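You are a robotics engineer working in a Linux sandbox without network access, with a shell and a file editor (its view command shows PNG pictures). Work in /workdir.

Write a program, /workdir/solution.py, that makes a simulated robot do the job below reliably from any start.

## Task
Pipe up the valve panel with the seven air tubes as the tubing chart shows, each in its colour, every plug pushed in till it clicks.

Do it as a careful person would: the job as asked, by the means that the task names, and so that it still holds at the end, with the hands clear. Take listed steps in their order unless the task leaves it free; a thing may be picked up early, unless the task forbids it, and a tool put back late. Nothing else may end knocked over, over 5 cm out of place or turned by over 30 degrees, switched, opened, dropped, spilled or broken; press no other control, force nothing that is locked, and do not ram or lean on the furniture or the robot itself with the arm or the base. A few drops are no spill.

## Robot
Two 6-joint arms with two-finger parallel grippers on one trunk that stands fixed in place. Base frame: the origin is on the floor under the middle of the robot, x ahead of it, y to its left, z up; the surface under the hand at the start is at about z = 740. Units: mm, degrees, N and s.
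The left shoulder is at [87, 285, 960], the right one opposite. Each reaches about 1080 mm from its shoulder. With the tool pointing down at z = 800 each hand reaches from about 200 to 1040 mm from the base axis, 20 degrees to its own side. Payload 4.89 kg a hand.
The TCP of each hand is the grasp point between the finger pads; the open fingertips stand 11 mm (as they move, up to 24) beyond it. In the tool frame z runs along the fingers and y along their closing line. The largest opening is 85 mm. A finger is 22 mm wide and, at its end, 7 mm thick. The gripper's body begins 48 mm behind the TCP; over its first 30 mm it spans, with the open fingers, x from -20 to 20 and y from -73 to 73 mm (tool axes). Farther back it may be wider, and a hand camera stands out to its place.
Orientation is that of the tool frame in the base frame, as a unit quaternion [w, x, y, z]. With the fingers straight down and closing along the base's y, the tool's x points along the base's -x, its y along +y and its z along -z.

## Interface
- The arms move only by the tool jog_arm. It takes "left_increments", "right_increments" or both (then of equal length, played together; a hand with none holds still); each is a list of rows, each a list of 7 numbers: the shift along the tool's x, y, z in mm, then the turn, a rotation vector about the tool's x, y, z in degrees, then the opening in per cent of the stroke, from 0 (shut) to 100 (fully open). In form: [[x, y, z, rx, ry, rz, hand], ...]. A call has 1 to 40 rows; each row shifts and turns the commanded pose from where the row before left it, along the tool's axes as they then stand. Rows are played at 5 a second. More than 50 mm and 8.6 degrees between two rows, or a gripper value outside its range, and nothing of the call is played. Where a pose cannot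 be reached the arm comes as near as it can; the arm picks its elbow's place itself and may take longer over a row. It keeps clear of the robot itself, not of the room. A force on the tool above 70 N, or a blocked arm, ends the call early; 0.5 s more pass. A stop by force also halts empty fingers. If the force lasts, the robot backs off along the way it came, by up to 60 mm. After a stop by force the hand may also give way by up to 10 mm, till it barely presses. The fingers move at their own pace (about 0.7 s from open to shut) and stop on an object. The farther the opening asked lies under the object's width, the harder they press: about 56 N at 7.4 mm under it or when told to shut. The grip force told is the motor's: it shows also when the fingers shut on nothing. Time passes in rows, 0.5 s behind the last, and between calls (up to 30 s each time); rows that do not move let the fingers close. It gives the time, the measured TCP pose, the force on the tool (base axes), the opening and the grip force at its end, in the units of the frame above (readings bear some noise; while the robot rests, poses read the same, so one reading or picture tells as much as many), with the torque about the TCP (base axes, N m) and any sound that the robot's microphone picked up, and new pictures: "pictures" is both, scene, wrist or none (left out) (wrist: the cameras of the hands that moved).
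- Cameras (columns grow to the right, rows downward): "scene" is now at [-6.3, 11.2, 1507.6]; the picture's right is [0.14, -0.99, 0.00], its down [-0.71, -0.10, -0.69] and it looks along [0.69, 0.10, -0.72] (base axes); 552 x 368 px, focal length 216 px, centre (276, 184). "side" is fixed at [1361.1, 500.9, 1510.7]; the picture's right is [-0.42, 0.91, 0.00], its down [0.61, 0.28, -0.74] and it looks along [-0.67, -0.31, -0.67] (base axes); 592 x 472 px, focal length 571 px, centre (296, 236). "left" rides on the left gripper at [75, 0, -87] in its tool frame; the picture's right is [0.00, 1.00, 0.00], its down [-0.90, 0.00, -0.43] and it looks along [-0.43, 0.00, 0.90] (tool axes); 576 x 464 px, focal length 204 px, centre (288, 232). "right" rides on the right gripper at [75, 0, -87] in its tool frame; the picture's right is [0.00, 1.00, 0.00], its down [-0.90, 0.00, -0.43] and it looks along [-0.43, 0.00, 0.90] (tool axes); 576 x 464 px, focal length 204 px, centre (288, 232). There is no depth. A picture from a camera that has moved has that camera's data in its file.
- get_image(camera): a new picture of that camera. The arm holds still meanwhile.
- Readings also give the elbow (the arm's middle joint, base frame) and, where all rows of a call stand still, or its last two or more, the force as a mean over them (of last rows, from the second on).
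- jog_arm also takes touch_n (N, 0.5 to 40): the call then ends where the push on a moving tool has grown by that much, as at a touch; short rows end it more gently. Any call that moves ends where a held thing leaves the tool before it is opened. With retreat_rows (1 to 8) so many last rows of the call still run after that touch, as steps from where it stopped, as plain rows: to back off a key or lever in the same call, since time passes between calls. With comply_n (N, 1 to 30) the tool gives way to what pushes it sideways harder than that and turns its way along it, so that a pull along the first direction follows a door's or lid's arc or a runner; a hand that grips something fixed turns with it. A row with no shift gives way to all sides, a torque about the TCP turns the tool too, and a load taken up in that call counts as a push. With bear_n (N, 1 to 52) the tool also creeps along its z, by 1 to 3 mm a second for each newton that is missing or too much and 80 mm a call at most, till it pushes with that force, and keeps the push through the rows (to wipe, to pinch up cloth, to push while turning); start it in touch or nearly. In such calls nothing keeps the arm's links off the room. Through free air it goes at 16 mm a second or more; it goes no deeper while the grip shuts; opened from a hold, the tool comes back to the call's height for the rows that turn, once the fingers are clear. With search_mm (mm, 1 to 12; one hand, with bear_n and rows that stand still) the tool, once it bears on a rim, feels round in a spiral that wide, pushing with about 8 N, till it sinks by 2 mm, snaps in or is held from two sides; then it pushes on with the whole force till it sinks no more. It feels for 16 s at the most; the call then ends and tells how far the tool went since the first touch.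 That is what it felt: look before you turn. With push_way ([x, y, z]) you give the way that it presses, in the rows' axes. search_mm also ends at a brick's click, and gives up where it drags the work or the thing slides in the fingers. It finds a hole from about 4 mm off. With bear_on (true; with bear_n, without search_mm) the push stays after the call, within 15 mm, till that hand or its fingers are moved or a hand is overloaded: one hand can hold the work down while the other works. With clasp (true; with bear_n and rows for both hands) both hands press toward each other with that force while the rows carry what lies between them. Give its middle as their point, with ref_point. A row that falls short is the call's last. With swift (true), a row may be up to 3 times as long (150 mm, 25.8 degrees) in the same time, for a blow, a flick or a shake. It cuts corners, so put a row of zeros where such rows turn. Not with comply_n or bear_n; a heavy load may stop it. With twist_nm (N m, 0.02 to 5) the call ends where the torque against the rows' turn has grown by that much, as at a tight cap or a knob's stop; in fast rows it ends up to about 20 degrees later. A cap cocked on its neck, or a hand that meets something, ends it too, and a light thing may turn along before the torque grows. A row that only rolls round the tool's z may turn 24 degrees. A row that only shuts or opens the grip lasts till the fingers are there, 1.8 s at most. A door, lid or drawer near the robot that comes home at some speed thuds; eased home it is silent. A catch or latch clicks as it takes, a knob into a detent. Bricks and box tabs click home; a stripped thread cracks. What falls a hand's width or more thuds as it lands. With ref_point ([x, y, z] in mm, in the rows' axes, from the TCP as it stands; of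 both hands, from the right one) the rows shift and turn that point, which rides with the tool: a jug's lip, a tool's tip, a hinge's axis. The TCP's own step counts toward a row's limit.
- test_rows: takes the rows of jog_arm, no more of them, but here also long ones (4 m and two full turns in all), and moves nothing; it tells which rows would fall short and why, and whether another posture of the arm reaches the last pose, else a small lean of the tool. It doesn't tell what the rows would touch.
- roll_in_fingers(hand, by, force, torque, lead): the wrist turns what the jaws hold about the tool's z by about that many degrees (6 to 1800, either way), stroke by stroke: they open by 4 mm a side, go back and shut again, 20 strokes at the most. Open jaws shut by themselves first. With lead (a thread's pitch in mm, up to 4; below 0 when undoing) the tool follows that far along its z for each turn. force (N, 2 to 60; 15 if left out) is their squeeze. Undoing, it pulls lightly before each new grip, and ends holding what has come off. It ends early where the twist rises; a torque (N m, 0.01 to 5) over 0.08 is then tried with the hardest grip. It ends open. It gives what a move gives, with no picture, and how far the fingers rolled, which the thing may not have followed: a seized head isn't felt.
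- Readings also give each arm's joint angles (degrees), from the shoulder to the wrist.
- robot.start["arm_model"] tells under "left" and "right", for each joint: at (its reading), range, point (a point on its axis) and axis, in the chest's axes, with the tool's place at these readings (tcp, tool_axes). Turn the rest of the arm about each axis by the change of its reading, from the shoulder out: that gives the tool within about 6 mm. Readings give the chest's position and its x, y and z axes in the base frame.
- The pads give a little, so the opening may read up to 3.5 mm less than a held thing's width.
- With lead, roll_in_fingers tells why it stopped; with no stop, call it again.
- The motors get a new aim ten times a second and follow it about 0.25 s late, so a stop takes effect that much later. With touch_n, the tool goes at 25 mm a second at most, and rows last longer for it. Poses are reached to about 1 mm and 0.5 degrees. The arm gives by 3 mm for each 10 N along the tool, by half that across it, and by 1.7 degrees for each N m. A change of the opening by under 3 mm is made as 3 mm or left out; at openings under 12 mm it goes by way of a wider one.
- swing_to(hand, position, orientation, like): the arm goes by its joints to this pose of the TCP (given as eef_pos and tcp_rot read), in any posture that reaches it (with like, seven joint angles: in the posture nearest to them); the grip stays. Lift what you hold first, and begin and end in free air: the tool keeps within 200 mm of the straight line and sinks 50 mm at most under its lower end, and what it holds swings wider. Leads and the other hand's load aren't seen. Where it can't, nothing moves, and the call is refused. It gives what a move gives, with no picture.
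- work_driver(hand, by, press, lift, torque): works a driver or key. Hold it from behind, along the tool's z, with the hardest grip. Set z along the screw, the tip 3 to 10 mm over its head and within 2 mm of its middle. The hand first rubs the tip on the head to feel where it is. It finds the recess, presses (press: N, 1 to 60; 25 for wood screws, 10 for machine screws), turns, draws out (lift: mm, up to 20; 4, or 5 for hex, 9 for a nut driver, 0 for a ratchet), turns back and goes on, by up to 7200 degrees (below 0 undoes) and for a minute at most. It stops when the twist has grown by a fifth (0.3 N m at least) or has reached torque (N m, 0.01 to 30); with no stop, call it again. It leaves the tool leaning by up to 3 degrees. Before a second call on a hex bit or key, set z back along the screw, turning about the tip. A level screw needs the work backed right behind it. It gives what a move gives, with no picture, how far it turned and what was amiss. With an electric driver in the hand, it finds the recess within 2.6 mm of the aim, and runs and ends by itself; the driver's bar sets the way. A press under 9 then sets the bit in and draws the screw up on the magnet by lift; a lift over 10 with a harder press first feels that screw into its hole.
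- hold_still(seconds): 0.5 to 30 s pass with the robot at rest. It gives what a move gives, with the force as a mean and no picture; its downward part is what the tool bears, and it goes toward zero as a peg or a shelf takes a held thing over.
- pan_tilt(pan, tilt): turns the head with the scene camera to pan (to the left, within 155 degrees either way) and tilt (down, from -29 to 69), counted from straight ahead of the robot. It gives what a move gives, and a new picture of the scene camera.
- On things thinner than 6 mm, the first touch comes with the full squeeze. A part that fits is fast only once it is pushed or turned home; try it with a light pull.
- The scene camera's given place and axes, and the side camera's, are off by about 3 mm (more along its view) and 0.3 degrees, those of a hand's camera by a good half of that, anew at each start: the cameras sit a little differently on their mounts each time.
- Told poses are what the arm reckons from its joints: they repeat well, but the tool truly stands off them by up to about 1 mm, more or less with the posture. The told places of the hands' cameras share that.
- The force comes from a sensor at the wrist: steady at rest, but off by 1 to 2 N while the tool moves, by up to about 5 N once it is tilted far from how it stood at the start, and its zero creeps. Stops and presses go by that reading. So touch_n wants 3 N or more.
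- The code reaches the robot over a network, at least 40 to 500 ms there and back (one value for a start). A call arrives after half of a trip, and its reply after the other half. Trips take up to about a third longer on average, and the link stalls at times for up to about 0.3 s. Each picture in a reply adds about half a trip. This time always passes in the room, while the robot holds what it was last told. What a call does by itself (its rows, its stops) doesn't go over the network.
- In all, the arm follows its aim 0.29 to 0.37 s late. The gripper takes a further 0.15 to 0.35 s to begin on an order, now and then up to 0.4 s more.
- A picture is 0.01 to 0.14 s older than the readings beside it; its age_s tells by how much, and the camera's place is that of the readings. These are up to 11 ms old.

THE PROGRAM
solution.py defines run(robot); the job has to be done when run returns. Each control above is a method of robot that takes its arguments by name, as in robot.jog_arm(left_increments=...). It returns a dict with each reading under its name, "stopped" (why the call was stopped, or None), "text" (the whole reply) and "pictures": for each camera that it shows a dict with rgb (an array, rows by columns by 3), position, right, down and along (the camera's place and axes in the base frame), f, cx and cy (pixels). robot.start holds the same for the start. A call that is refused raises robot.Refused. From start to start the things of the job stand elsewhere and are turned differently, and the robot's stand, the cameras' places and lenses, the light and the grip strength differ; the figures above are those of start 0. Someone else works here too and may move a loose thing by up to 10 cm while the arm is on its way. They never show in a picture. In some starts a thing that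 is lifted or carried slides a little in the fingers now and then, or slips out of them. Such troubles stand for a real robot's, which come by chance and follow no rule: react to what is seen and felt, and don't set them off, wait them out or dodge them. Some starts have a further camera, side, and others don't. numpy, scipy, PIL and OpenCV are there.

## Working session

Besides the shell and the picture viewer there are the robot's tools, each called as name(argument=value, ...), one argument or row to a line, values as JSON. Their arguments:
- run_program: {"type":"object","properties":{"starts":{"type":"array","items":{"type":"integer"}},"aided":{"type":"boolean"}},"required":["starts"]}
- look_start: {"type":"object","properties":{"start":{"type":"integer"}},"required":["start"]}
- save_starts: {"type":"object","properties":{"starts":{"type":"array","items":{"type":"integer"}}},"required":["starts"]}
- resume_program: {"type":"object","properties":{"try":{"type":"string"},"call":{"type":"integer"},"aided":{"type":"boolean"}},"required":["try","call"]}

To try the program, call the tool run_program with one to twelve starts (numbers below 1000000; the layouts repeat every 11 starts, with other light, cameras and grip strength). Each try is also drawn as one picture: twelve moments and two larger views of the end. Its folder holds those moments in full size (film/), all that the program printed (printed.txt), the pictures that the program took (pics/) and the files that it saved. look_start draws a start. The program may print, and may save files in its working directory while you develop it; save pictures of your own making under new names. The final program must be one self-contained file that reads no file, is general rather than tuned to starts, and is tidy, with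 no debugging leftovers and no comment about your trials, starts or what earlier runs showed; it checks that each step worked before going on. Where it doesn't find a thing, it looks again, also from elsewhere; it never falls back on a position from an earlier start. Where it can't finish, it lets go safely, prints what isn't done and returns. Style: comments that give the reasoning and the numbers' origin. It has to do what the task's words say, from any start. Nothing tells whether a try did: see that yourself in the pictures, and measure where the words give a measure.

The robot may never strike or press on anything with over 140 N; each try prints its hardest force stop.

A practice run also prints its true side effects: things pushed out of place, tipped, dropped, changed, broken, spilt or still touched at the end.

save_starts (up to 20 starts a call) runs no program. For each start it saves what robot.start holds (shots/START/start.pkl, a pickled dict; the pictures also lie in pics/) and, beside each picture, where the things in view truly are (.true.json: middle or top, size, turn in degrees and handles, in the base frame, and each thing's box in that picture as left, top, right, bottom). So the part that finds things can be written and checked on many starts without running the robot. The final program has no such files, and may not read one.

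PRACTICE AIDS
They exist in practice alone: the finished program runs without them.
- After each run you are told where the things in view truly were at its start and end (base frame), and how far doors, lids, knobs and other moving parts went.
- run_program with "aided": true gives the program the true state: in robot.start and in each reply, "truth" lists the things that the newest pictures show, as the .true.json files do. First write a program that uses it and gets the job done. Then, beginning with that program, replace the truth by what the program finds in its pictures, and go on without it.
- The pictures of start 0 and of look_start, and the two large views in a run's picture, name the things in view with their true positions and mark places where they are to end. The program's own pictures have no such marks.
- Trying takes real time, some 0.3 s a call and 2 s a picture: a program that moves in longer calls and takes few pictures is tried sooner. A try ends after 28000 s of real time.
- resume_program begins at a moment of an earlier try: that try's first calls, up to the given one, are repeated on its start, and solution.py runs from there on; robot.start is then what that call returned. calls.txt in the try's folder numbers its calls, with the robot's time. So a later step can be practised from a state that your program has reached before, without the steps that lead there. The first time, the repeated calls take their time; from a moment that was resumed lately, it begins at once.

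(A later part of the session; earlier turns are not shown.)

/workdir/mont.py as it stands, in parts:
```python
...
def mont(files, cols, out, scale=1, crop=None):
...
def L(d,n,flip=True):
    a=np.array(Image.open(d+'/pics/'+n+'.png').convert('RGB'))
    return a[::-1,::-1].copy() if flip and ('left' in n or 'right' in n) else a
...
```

View /workdir/runs/009_start1/film.png

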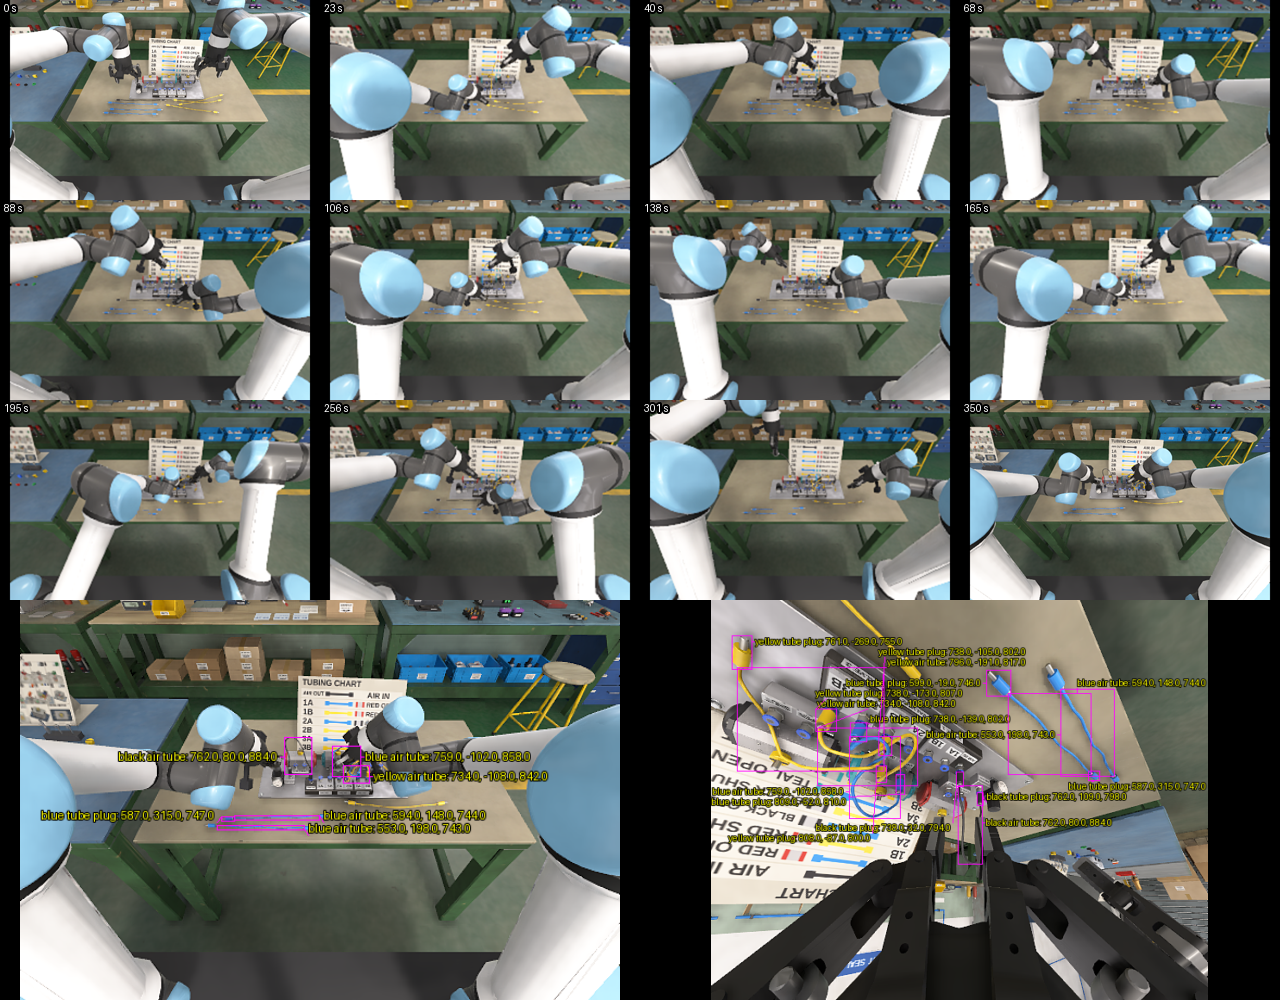

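```bash
cd /workdir; cat mont.py dev.py; cat t3.py; cat t5.py; ls runs/009_start1/pics | grep png | tr '\n' ' '
```

```text
import sys, numpy as np
from PIL import Image
def mont(files, cols, out, scale=1, crop=None):
    ims=[Image.open(f).convert('RGB') if isinstance(f,str) else Image.fromarray(f) for f in files]
    if crop: ims=[i.crop(crop) for i in ims]
    ims=[i.resize((int(i.width*scale),int(i.height*scale)),Image.BICUBIC) for i in ims]
    w=max(i.width for i in ims);h=max(i.height for i in ims)
    rows=(len(ims)+cols-1)//cols
    M=Image.new('RGB',(w*cols,h*rows))
    for k,i in enumerate(ims): M.paste(i,((k%cols)*w,(k//cols)*h))
    M.save(out)
def L(d,n,flip=True):
    a=np.array(Image.open(d+'/pics/'+n+'.png').convert('RGB'))
    return a[::-1,::-1].copy() if flip and ('left' in n or 'right' in n) else a
import glob,os
def last(d,k,cols=2,scale=1.4,skip=('scene',),out='v/a.png',first=None):
    n=[os.path.basename(f)[:-4] for f in sorted(glob.glob(d+'/pics/*.png'))]
    n=[x for x in n if not any(s in x for s in skip)]
    n=n[-k:] if first is None else [x for x in n if int(x.split('_')[0])>=first][:k]
    print(n); mont([L(d,x) for x in n],cols,out,scale)
import json, pickle, numpy as np, cv2
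from PIL import Image
np.set_printoptions(precision=1, suppress=True, linewidth=160)
def loadcam(base):
    c=json.load(open(base+'.json'))
    c={k:(np.array(v) if isinstance(v,list) else v) for k,v in c.items()}
    c['rgb']=np.array(Image.open(base+'.png').convert('RGB'))
    return c
def ray(c,u,v):
    d=c['along']+c['right']*(u-c['cx'])/c['f']+c['down']*(v-c['cy'])/c['f']
    return d/np.linalg.norm(d)
def onz(c,u,v,z):
    d=ray(c,u,v); return c['position']+d*(z-c['position'][2])/d[2]
def proj(c,P):
    d=np.asarray(P,float)-c['position']; z=d@c['along']
    return np.stack([c['cx']+c['f']*(d@c['right'])/z, c['cy']+c['f']*(d@c['down'])/z],-1)
def tri(obs):
    A=np.zeros((3,3));b=np.zeros(3)
    for c,u,v in obs:
        d=ray(c,u,v);M=np.eye(3)-np.outer(d,d);A+=M;b+=M@c['position']
    return np.linalg.solve(A,b)
def ortho(c,x0,x1,y0,y1,z,res):
    xs=np.arange(x1,x0,-res);ys=np.arange(y1,y0,-res)
    X,Y=np.meshgrid(xs,ys,indexing='ij')
    uv=proj(c,np.stack([X,Y,np.full_like(X,z)],-1)).astype(np.float32)-.5
    return cv2.remap(c['rgb'],uv[...,0],uv[...,1],cv2.INTER_CUBIC)
from dev import *
import sys, glob, scipy.ndimage as N
from scipy.optimize import least_squares
from scipy.spatial.transform import Rotation as Rot
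np.set_printoptions(precision=2)
MODEL=np.array([[0,35,-8]]+[[0,-34*i,0] for i in range(6)]+[[24,112,-3.5]]+[[70,y,-2] for y in (95,61,-50,-84,-195,-229)],float)
def rings(c):
    rgb=c['rgb'].astype(np.float32); r,g,b=rgb[...,0],rgb[...,1],rgb[...,2]
    m=(b-np.maximum(r,g)>45)&((g-r)/(b-r+1e-3)<0.34)
    n,lab,st,ce=cv2.connectedComponentsWithStats(m.astype(np.uint8))
    out=[]
    for i in range(1,n):
        if st[i,4]<25: continue
        mm=(lab==i)
        hole=N.binary_fill_holes(mm)&~mm
        if hole.sum()<5: continue
        y,x=np.nonzero(hole); out.append((x.mean()+.5,y.mean()+.5))
    return out
def place(x):
    return MODEL@Rot.from_euler('z',x[3],degrees=True).as_matrix().T+x[:3]
def cam2(c,x):
    M=np.stack([c['right'],c['down'],c['along']],1)
    M2=M@Rot.from_rotvec(np.radians(x[3:6])).as_matrix()
    return dict(c,position=c['position']+M@x[:3],right=M2[:,0],down=M2[:,1],along=M2[:,2],f=c['f']*(1+x[6]/100))
def fit(files):
    cams=[loadcam(f[:-4]) for f in files]; R=[rings(c) for c in cams]
    pts=np.array([onz(c,u,v,796)[:2] for c,r in zip(cams,R) for u,v in r])
    best=None
    for p in pts:
        for j in range(14):
            for a in range(-8,9,2):
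                x=np.array([0,0,797,a],float); x[:2]=p-place(x)[j,:2]
                dd=np.linalg.norm(pts[:,None]-place(x)[None,:,:2],axis=2).min(1)
                s=np.minimum(dd,12).sum()
                if best is None or s<best[0]: best=(s,x)
    x=best[1]; obs=[]
    for k,(c,r) in enumerate(zip(cams,R)):
        for u,v in r:
            dd=np.linalg.norm(place(x)[:,:2]-onz(c,u,v,796)[:2],axis=1)
            if dd.min()<14: obs.append((k,dd.argmin(),u,v))
    def res(x):
        Q=place(x); cs=[cam2(c,x[4:]) for c in cams]
        return np.concatenate([np.ravel([proj(cs[k],Q[j])-[u,v] for k,j,u,v in obs]),x[4:]*[.15,.15,.15,1.5,1.5,1.5,.5]])
    s=least_squares(res,np.r_[x,np.zeros(7)],loss='soft_l1',f_scale=.5)
    print(len(obs),s.x,np.sqrt(np.mean(s.fun**2)))
    return s.x
if __name__=='__main__':
    fit(sorted(glob.glob(sys.argv[1]+'/pics/*_left.png'))[1:])
from dev import *
from t3 import MODEL, place
import scipy.ndimage as N
for i in range(11):
    pts=[]
    for n in ('side','left','right','scene'):
        c=loadcam(f'shots/{i}/pics/000_{n}')
        rgb=c['rgb'].astype(np.float32); r,g,b=rgb[...,0],rgb[...,1],rgb[...,2]
        m=(b-np.maximum(r,g)>35)&((g-r)/(b-r+1e-3)<0.33)
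        k,lab,st,ce=cv2.connectedComponentsWithStats(m.astype(np.uint8))
        for j in range(1,k):
            if st[j,4]>=3:
                p=onz(c,*(ce[j]+.5),795)
                if 650<p[0]<1050 and abs(p[1])<500: pts.append(p[:2])
    pts=np.array(pts); best=None
    for p in pts:
        for j in range(14):
            for a in range(-10,11,1):
                x=np.array([0,0,797,a],float); x[:2]=p-place(x)[j,:2]
                dd=np.linalg.norm(pts[:,None]-place(x)[None,:,:2],axis=2)
                s=np.minimum(dd.min(1),12).sum()+2*np.minimum(dd.min(0),12).sum()
                if best is None or s<best[0]: best=(s,x,(dd.min(0)<10).sum())
    print(i,len(pts),best[1],best[2])
000_left.png 000_right.png 000_scene.png 000_side.png 001_left.png 001_right.png 002_right.png 009_left.png 011_left.png 012_side.png 013_left.png 014_left.png 015_left.png 017_left.png 017_right.png 018_side.png 019_right.png 021_right.png 022_right.png 023_side.png 024_right.png 025_right.png 027_right.png 028_left.png 028_right.png 030_side.png 031_left.png 031_right.png 032_side.png 033_left.png 034_left.png 036_right.png 038_right.png 041_left.png 041_right.png 043_side.png 044_left.png 044_right.png 045_left.png 052_right.png 054_right.png 055_side.png 056_right.png 057_right.png 058_right.png 060_left.png 060_right.png 061_side.png 062_left.png 064_left.png 065_left.png 066_side.png 067_left.png 068_left.png 070_left.png 071_left.png 071_right.png 072_side.png 073_left.png 073_right.png 075_side.png 076_left.png 078_left.png 080_right.png 081_right.png 083_left.png 083_right.png 085_side.png 086_left.png 086_right.png 087_right.png 094_left.png 095_left.png 096_side.png 097_left.png 098_left.png 099_left.png 101_left.png 101_right.png 102_side.png 103_right.png 104_right.png 105_right.png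 106_side.png 107_right.png 109_right.png 110_right.png 111_left.png 111_right.png 112_side.png 113_left.png 113_right.png 115_side.png 116_left.png 117_left.png 118_right.png 119_right.png 122_left.png 122_right.png 123_side.png 124_left.png 124_right.png 125_left.png 136_right.png 137_right.png 138_side.png 139_right.png 140_right.png 141_right.png 142_left.png 142_right.png 143_side.png 144_left.png 146_left.png 147_left.png 148_side.png 149_left.png 150_left.png 151_left.png 152_left.png 152_right.png 153_side.png 154_left.png 154_right.png 156_side.png 157_left.png 158_left.png 159_right.png 160_right.png 162_left.png 162_right.png 164_side.png 165_left.png 165_right.png 166_left.png 172_right.png 173_right.png 174_side.png 175_right.png 176_right.png 177_right.png 178_left.png 178_right.png 179_side.png 180_left.png 182_left.png 183_left.png 184_side.png 185_left.png 186_left.png 187_left.png 188_left.png 188_right.png 189_side.png 190_left.png 190_right.png 191_side.png 192_left.png 195_left.png 196_right.png 197_right.png 199_left.png 199_right.png 200_side.png 
```

```bash
cd /workdir; cat runs/009_start1/calls.txt | sed -n 80,105p | cut -c1-200; python -c "
from mont import *
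d='runs/009_start1'
mont([L(d,n) for n in ['111_right','112_side','113_right','115_side','122_left','123_side']],2,'v/a.png',1.3)"
```

```text
80 168.8 s get_image
81 170.8 s jog_arm
82 172.4 s jog_arm
83 172.7 s get_image
84 173.0 s get_image
85 174.6 s jog_arm
86 176.2 s jog_arm
87 178.2 s jog_arm
88 181.6 s jog_arm
89 182.0 s get_image
90 184.0 s jog_arm
91 184.4 s get_image
92 186.2 s jog_arm
93 188.3 s jog_arm
94 190.1 s jog_arm
95 192.2 s jog_arm
96 194.6 s jog_arm
97 198.2 s jog_arm
98 198.6 s get_image
99 201.4 s jog_arm
100 203.7 s jog_arm
101 212.7 s jog_arm
102 221.7 s jog_arm
103 230.6 s jog_arm
104 234.2 s jog_arm
105 236.0 s jog_arm
```

View /workdir/v/a.png

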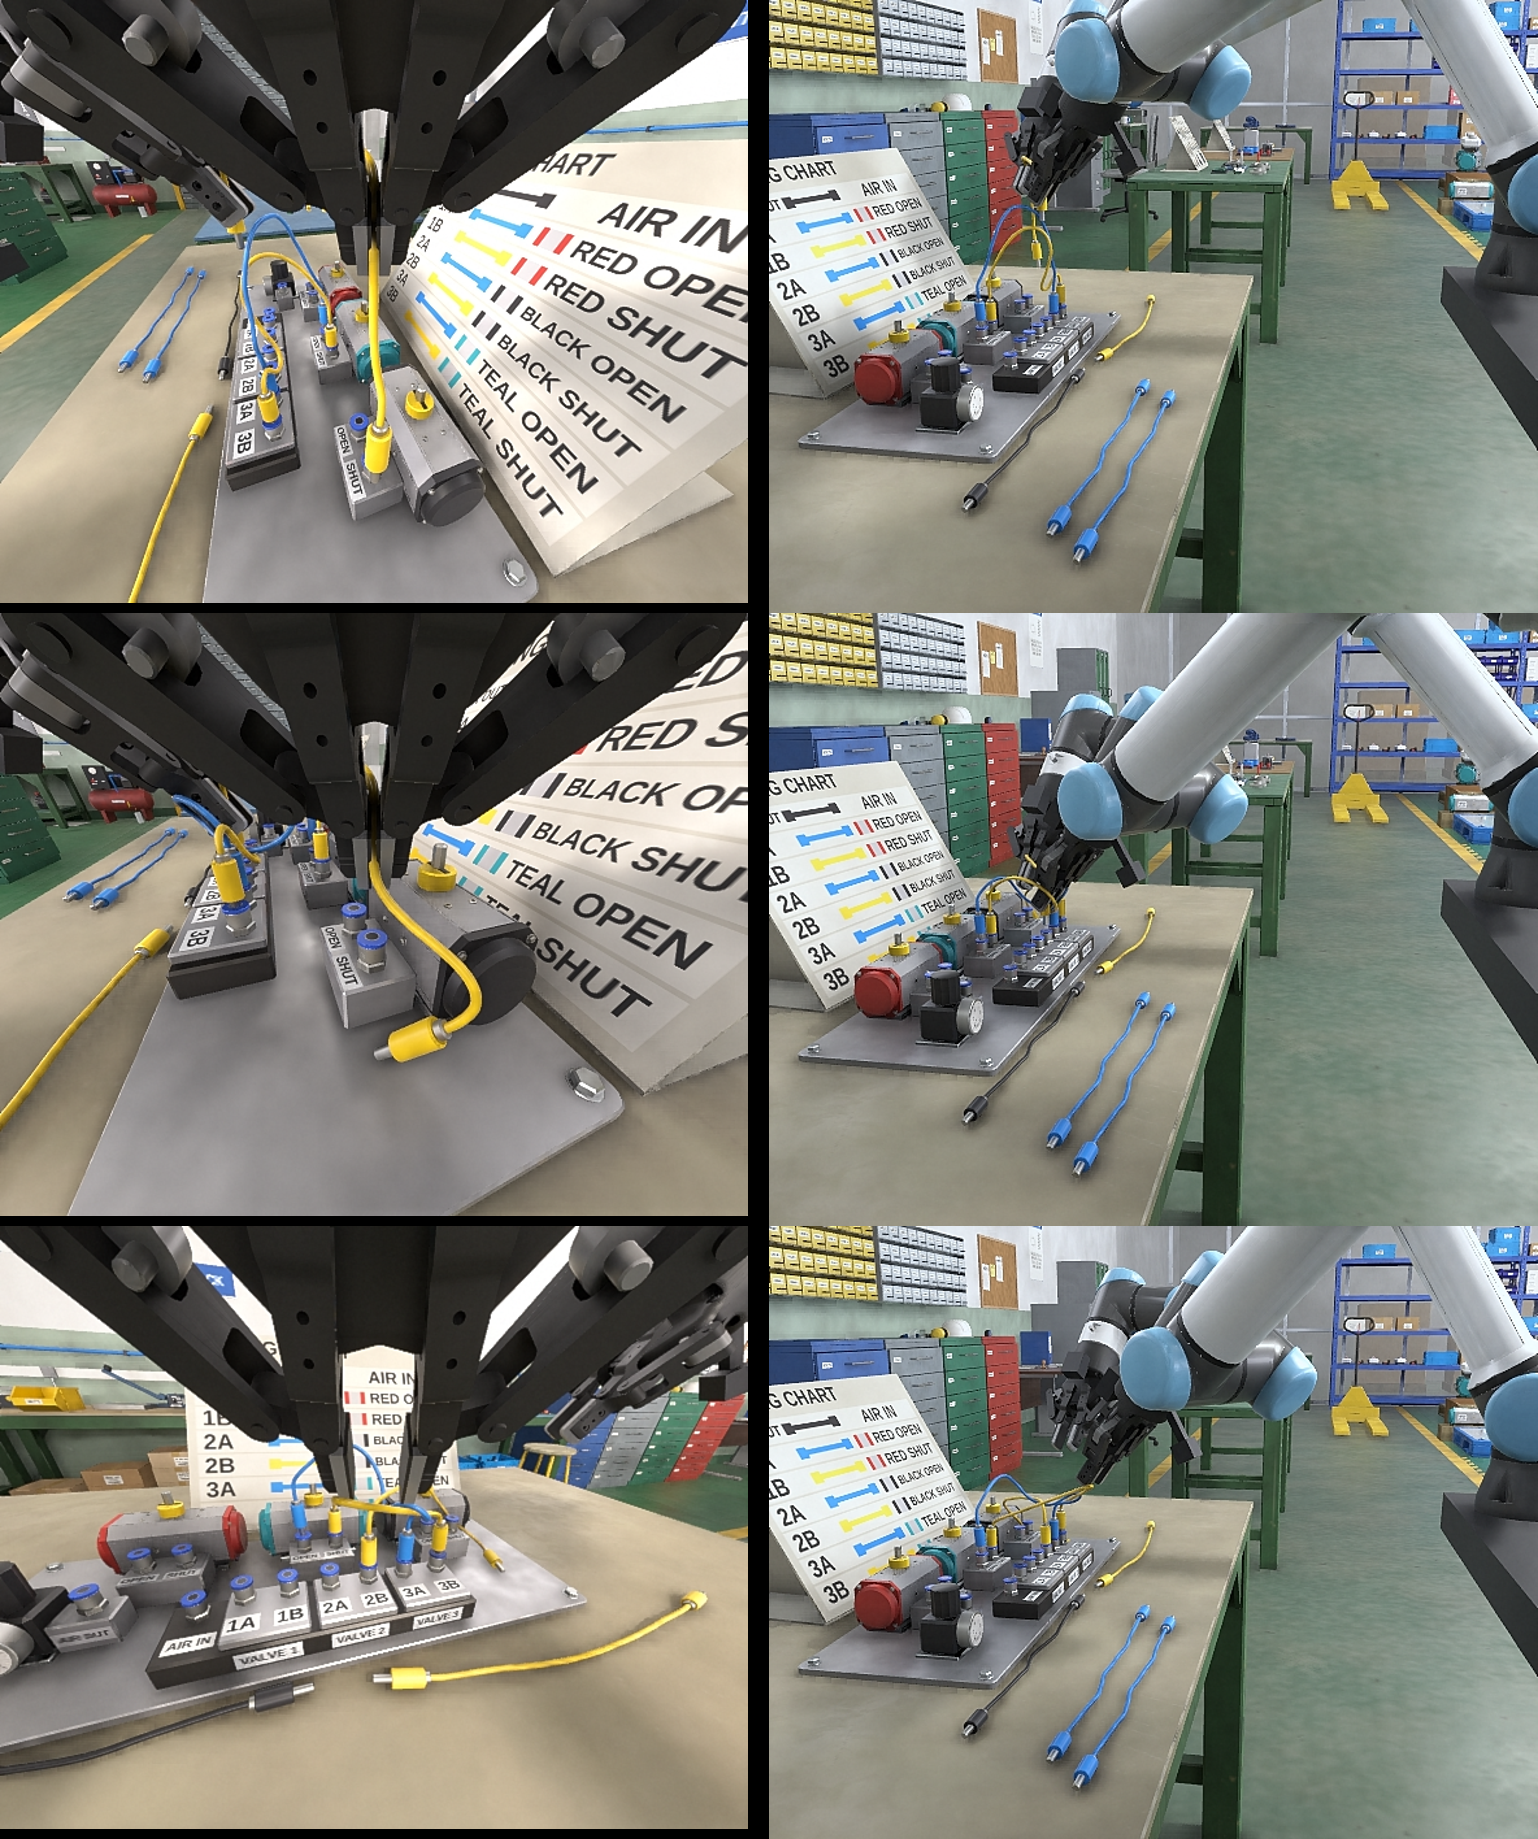

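```bash
cd /workdir; python -c "
from mont import *
d='runs/009_start1'
ims=[L(d,n) for n in ['111_left','113_left','116_left','117_left','122_left','124_left']]
mont(ims,3,'v/a.png',2.2,crop=(170,90,430,330))
mont([L(d,n) for n in ['112_side','115_side','123_side','122_right']],2,'v/b.png',3.2,crop=(110,100,350,300))"
```

```text
(no output)
```

View /workdir/v/a.png

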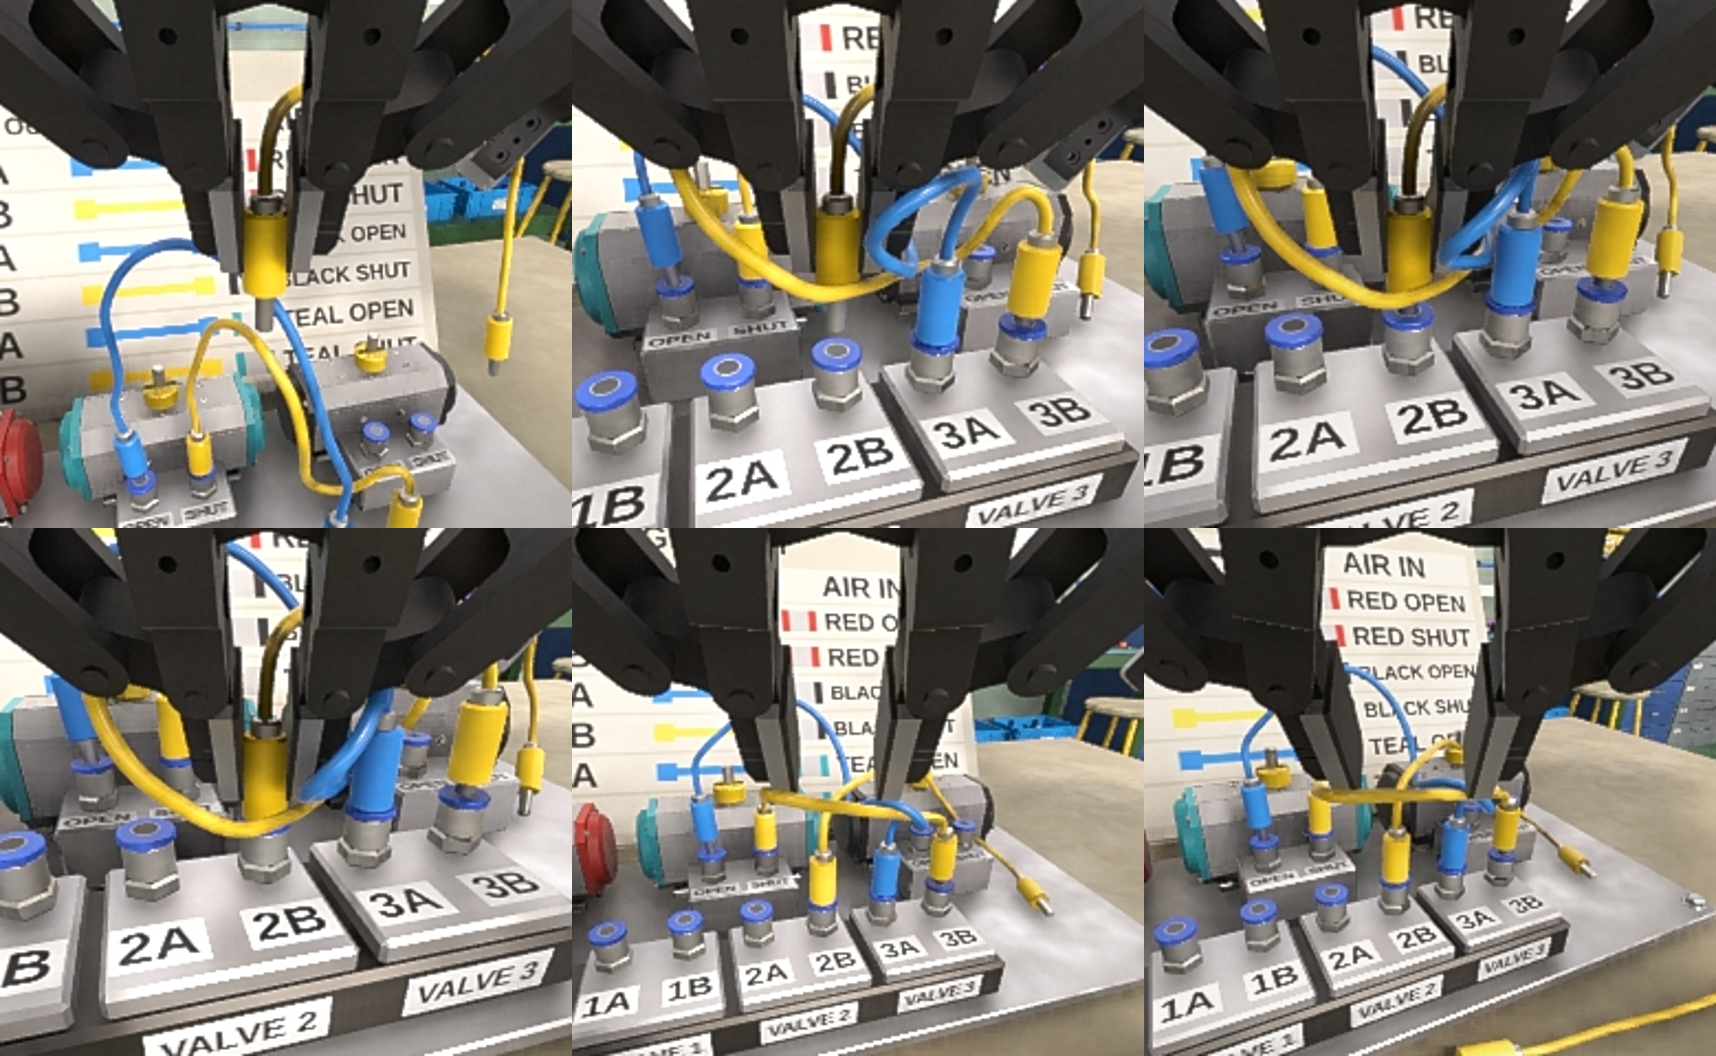

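View /workdir/v/b.png

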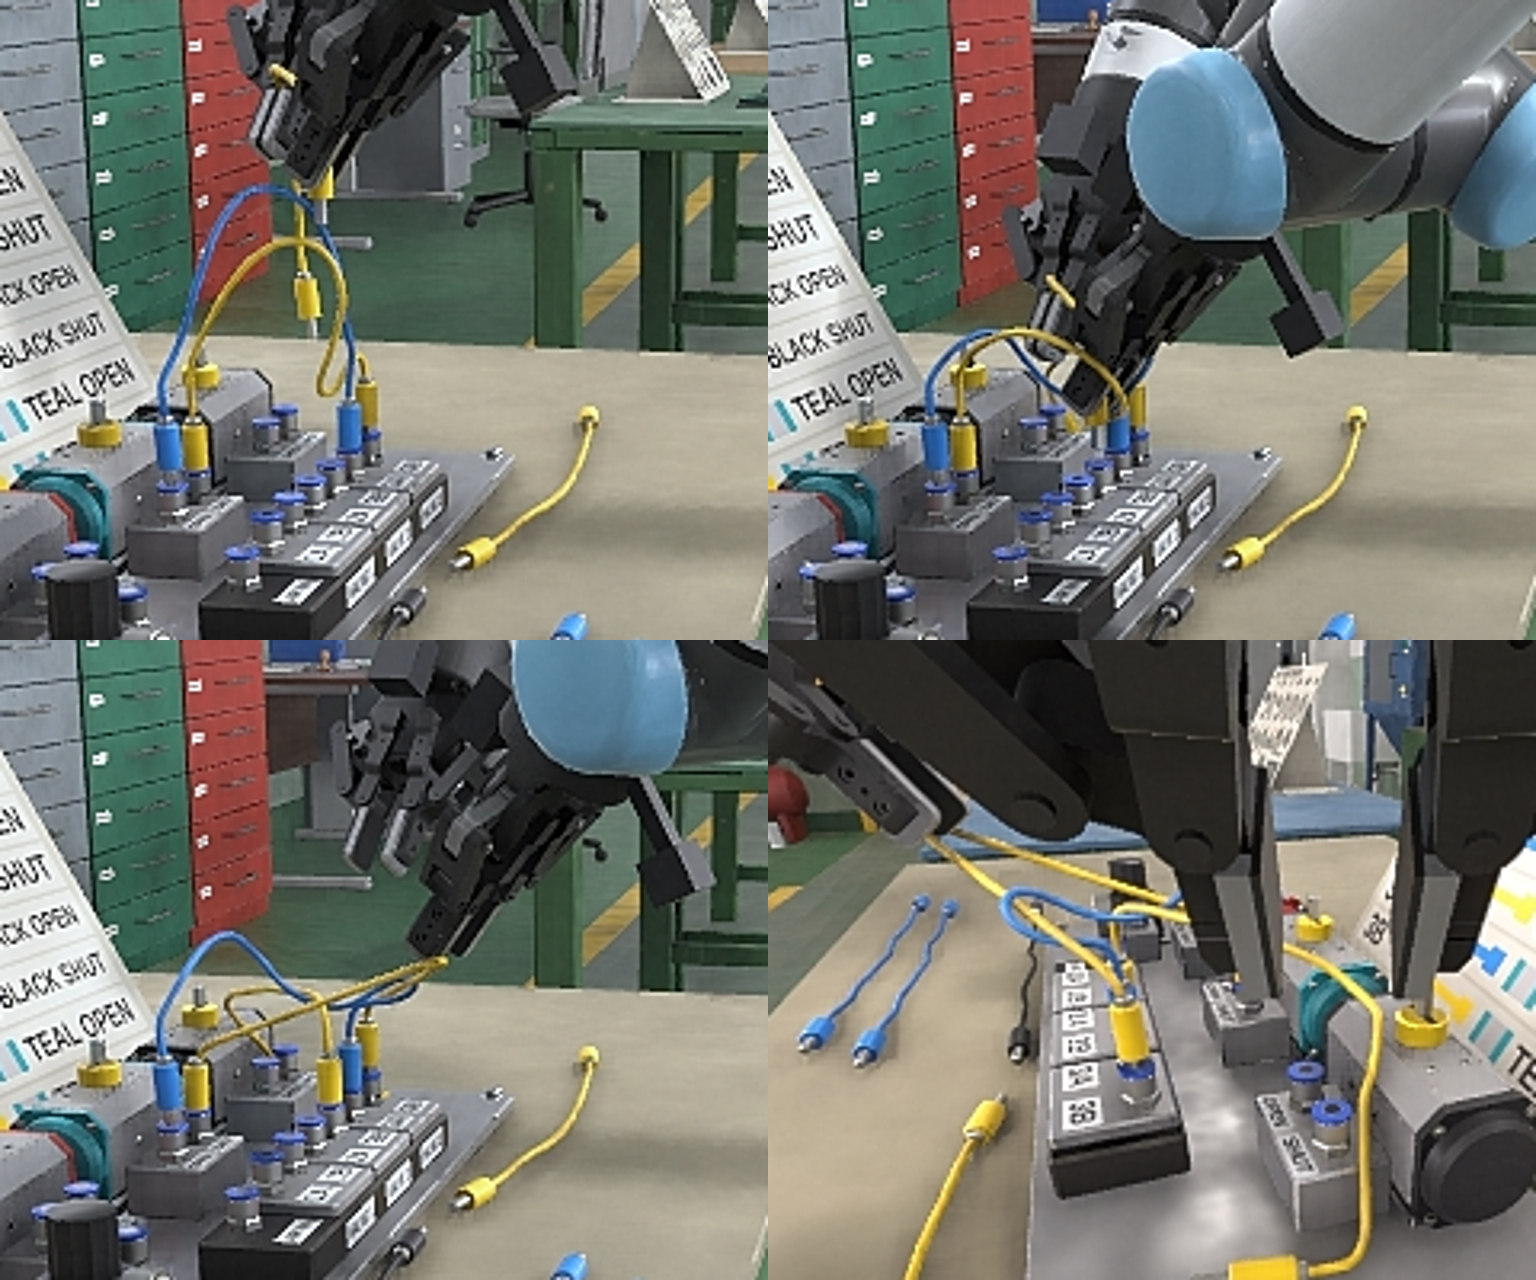

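```bash
cd /workdir; python -c "
from mont import *
d='runs/009_start1'
mont([L(d,n) for n in ['030_side','032_side','043_side','072_side','075_side','085_side','189_side','191_side','200_side']],3,'v/b.png',2.3,crop=(90,60,340,300))"
```

```text
(no output)
```

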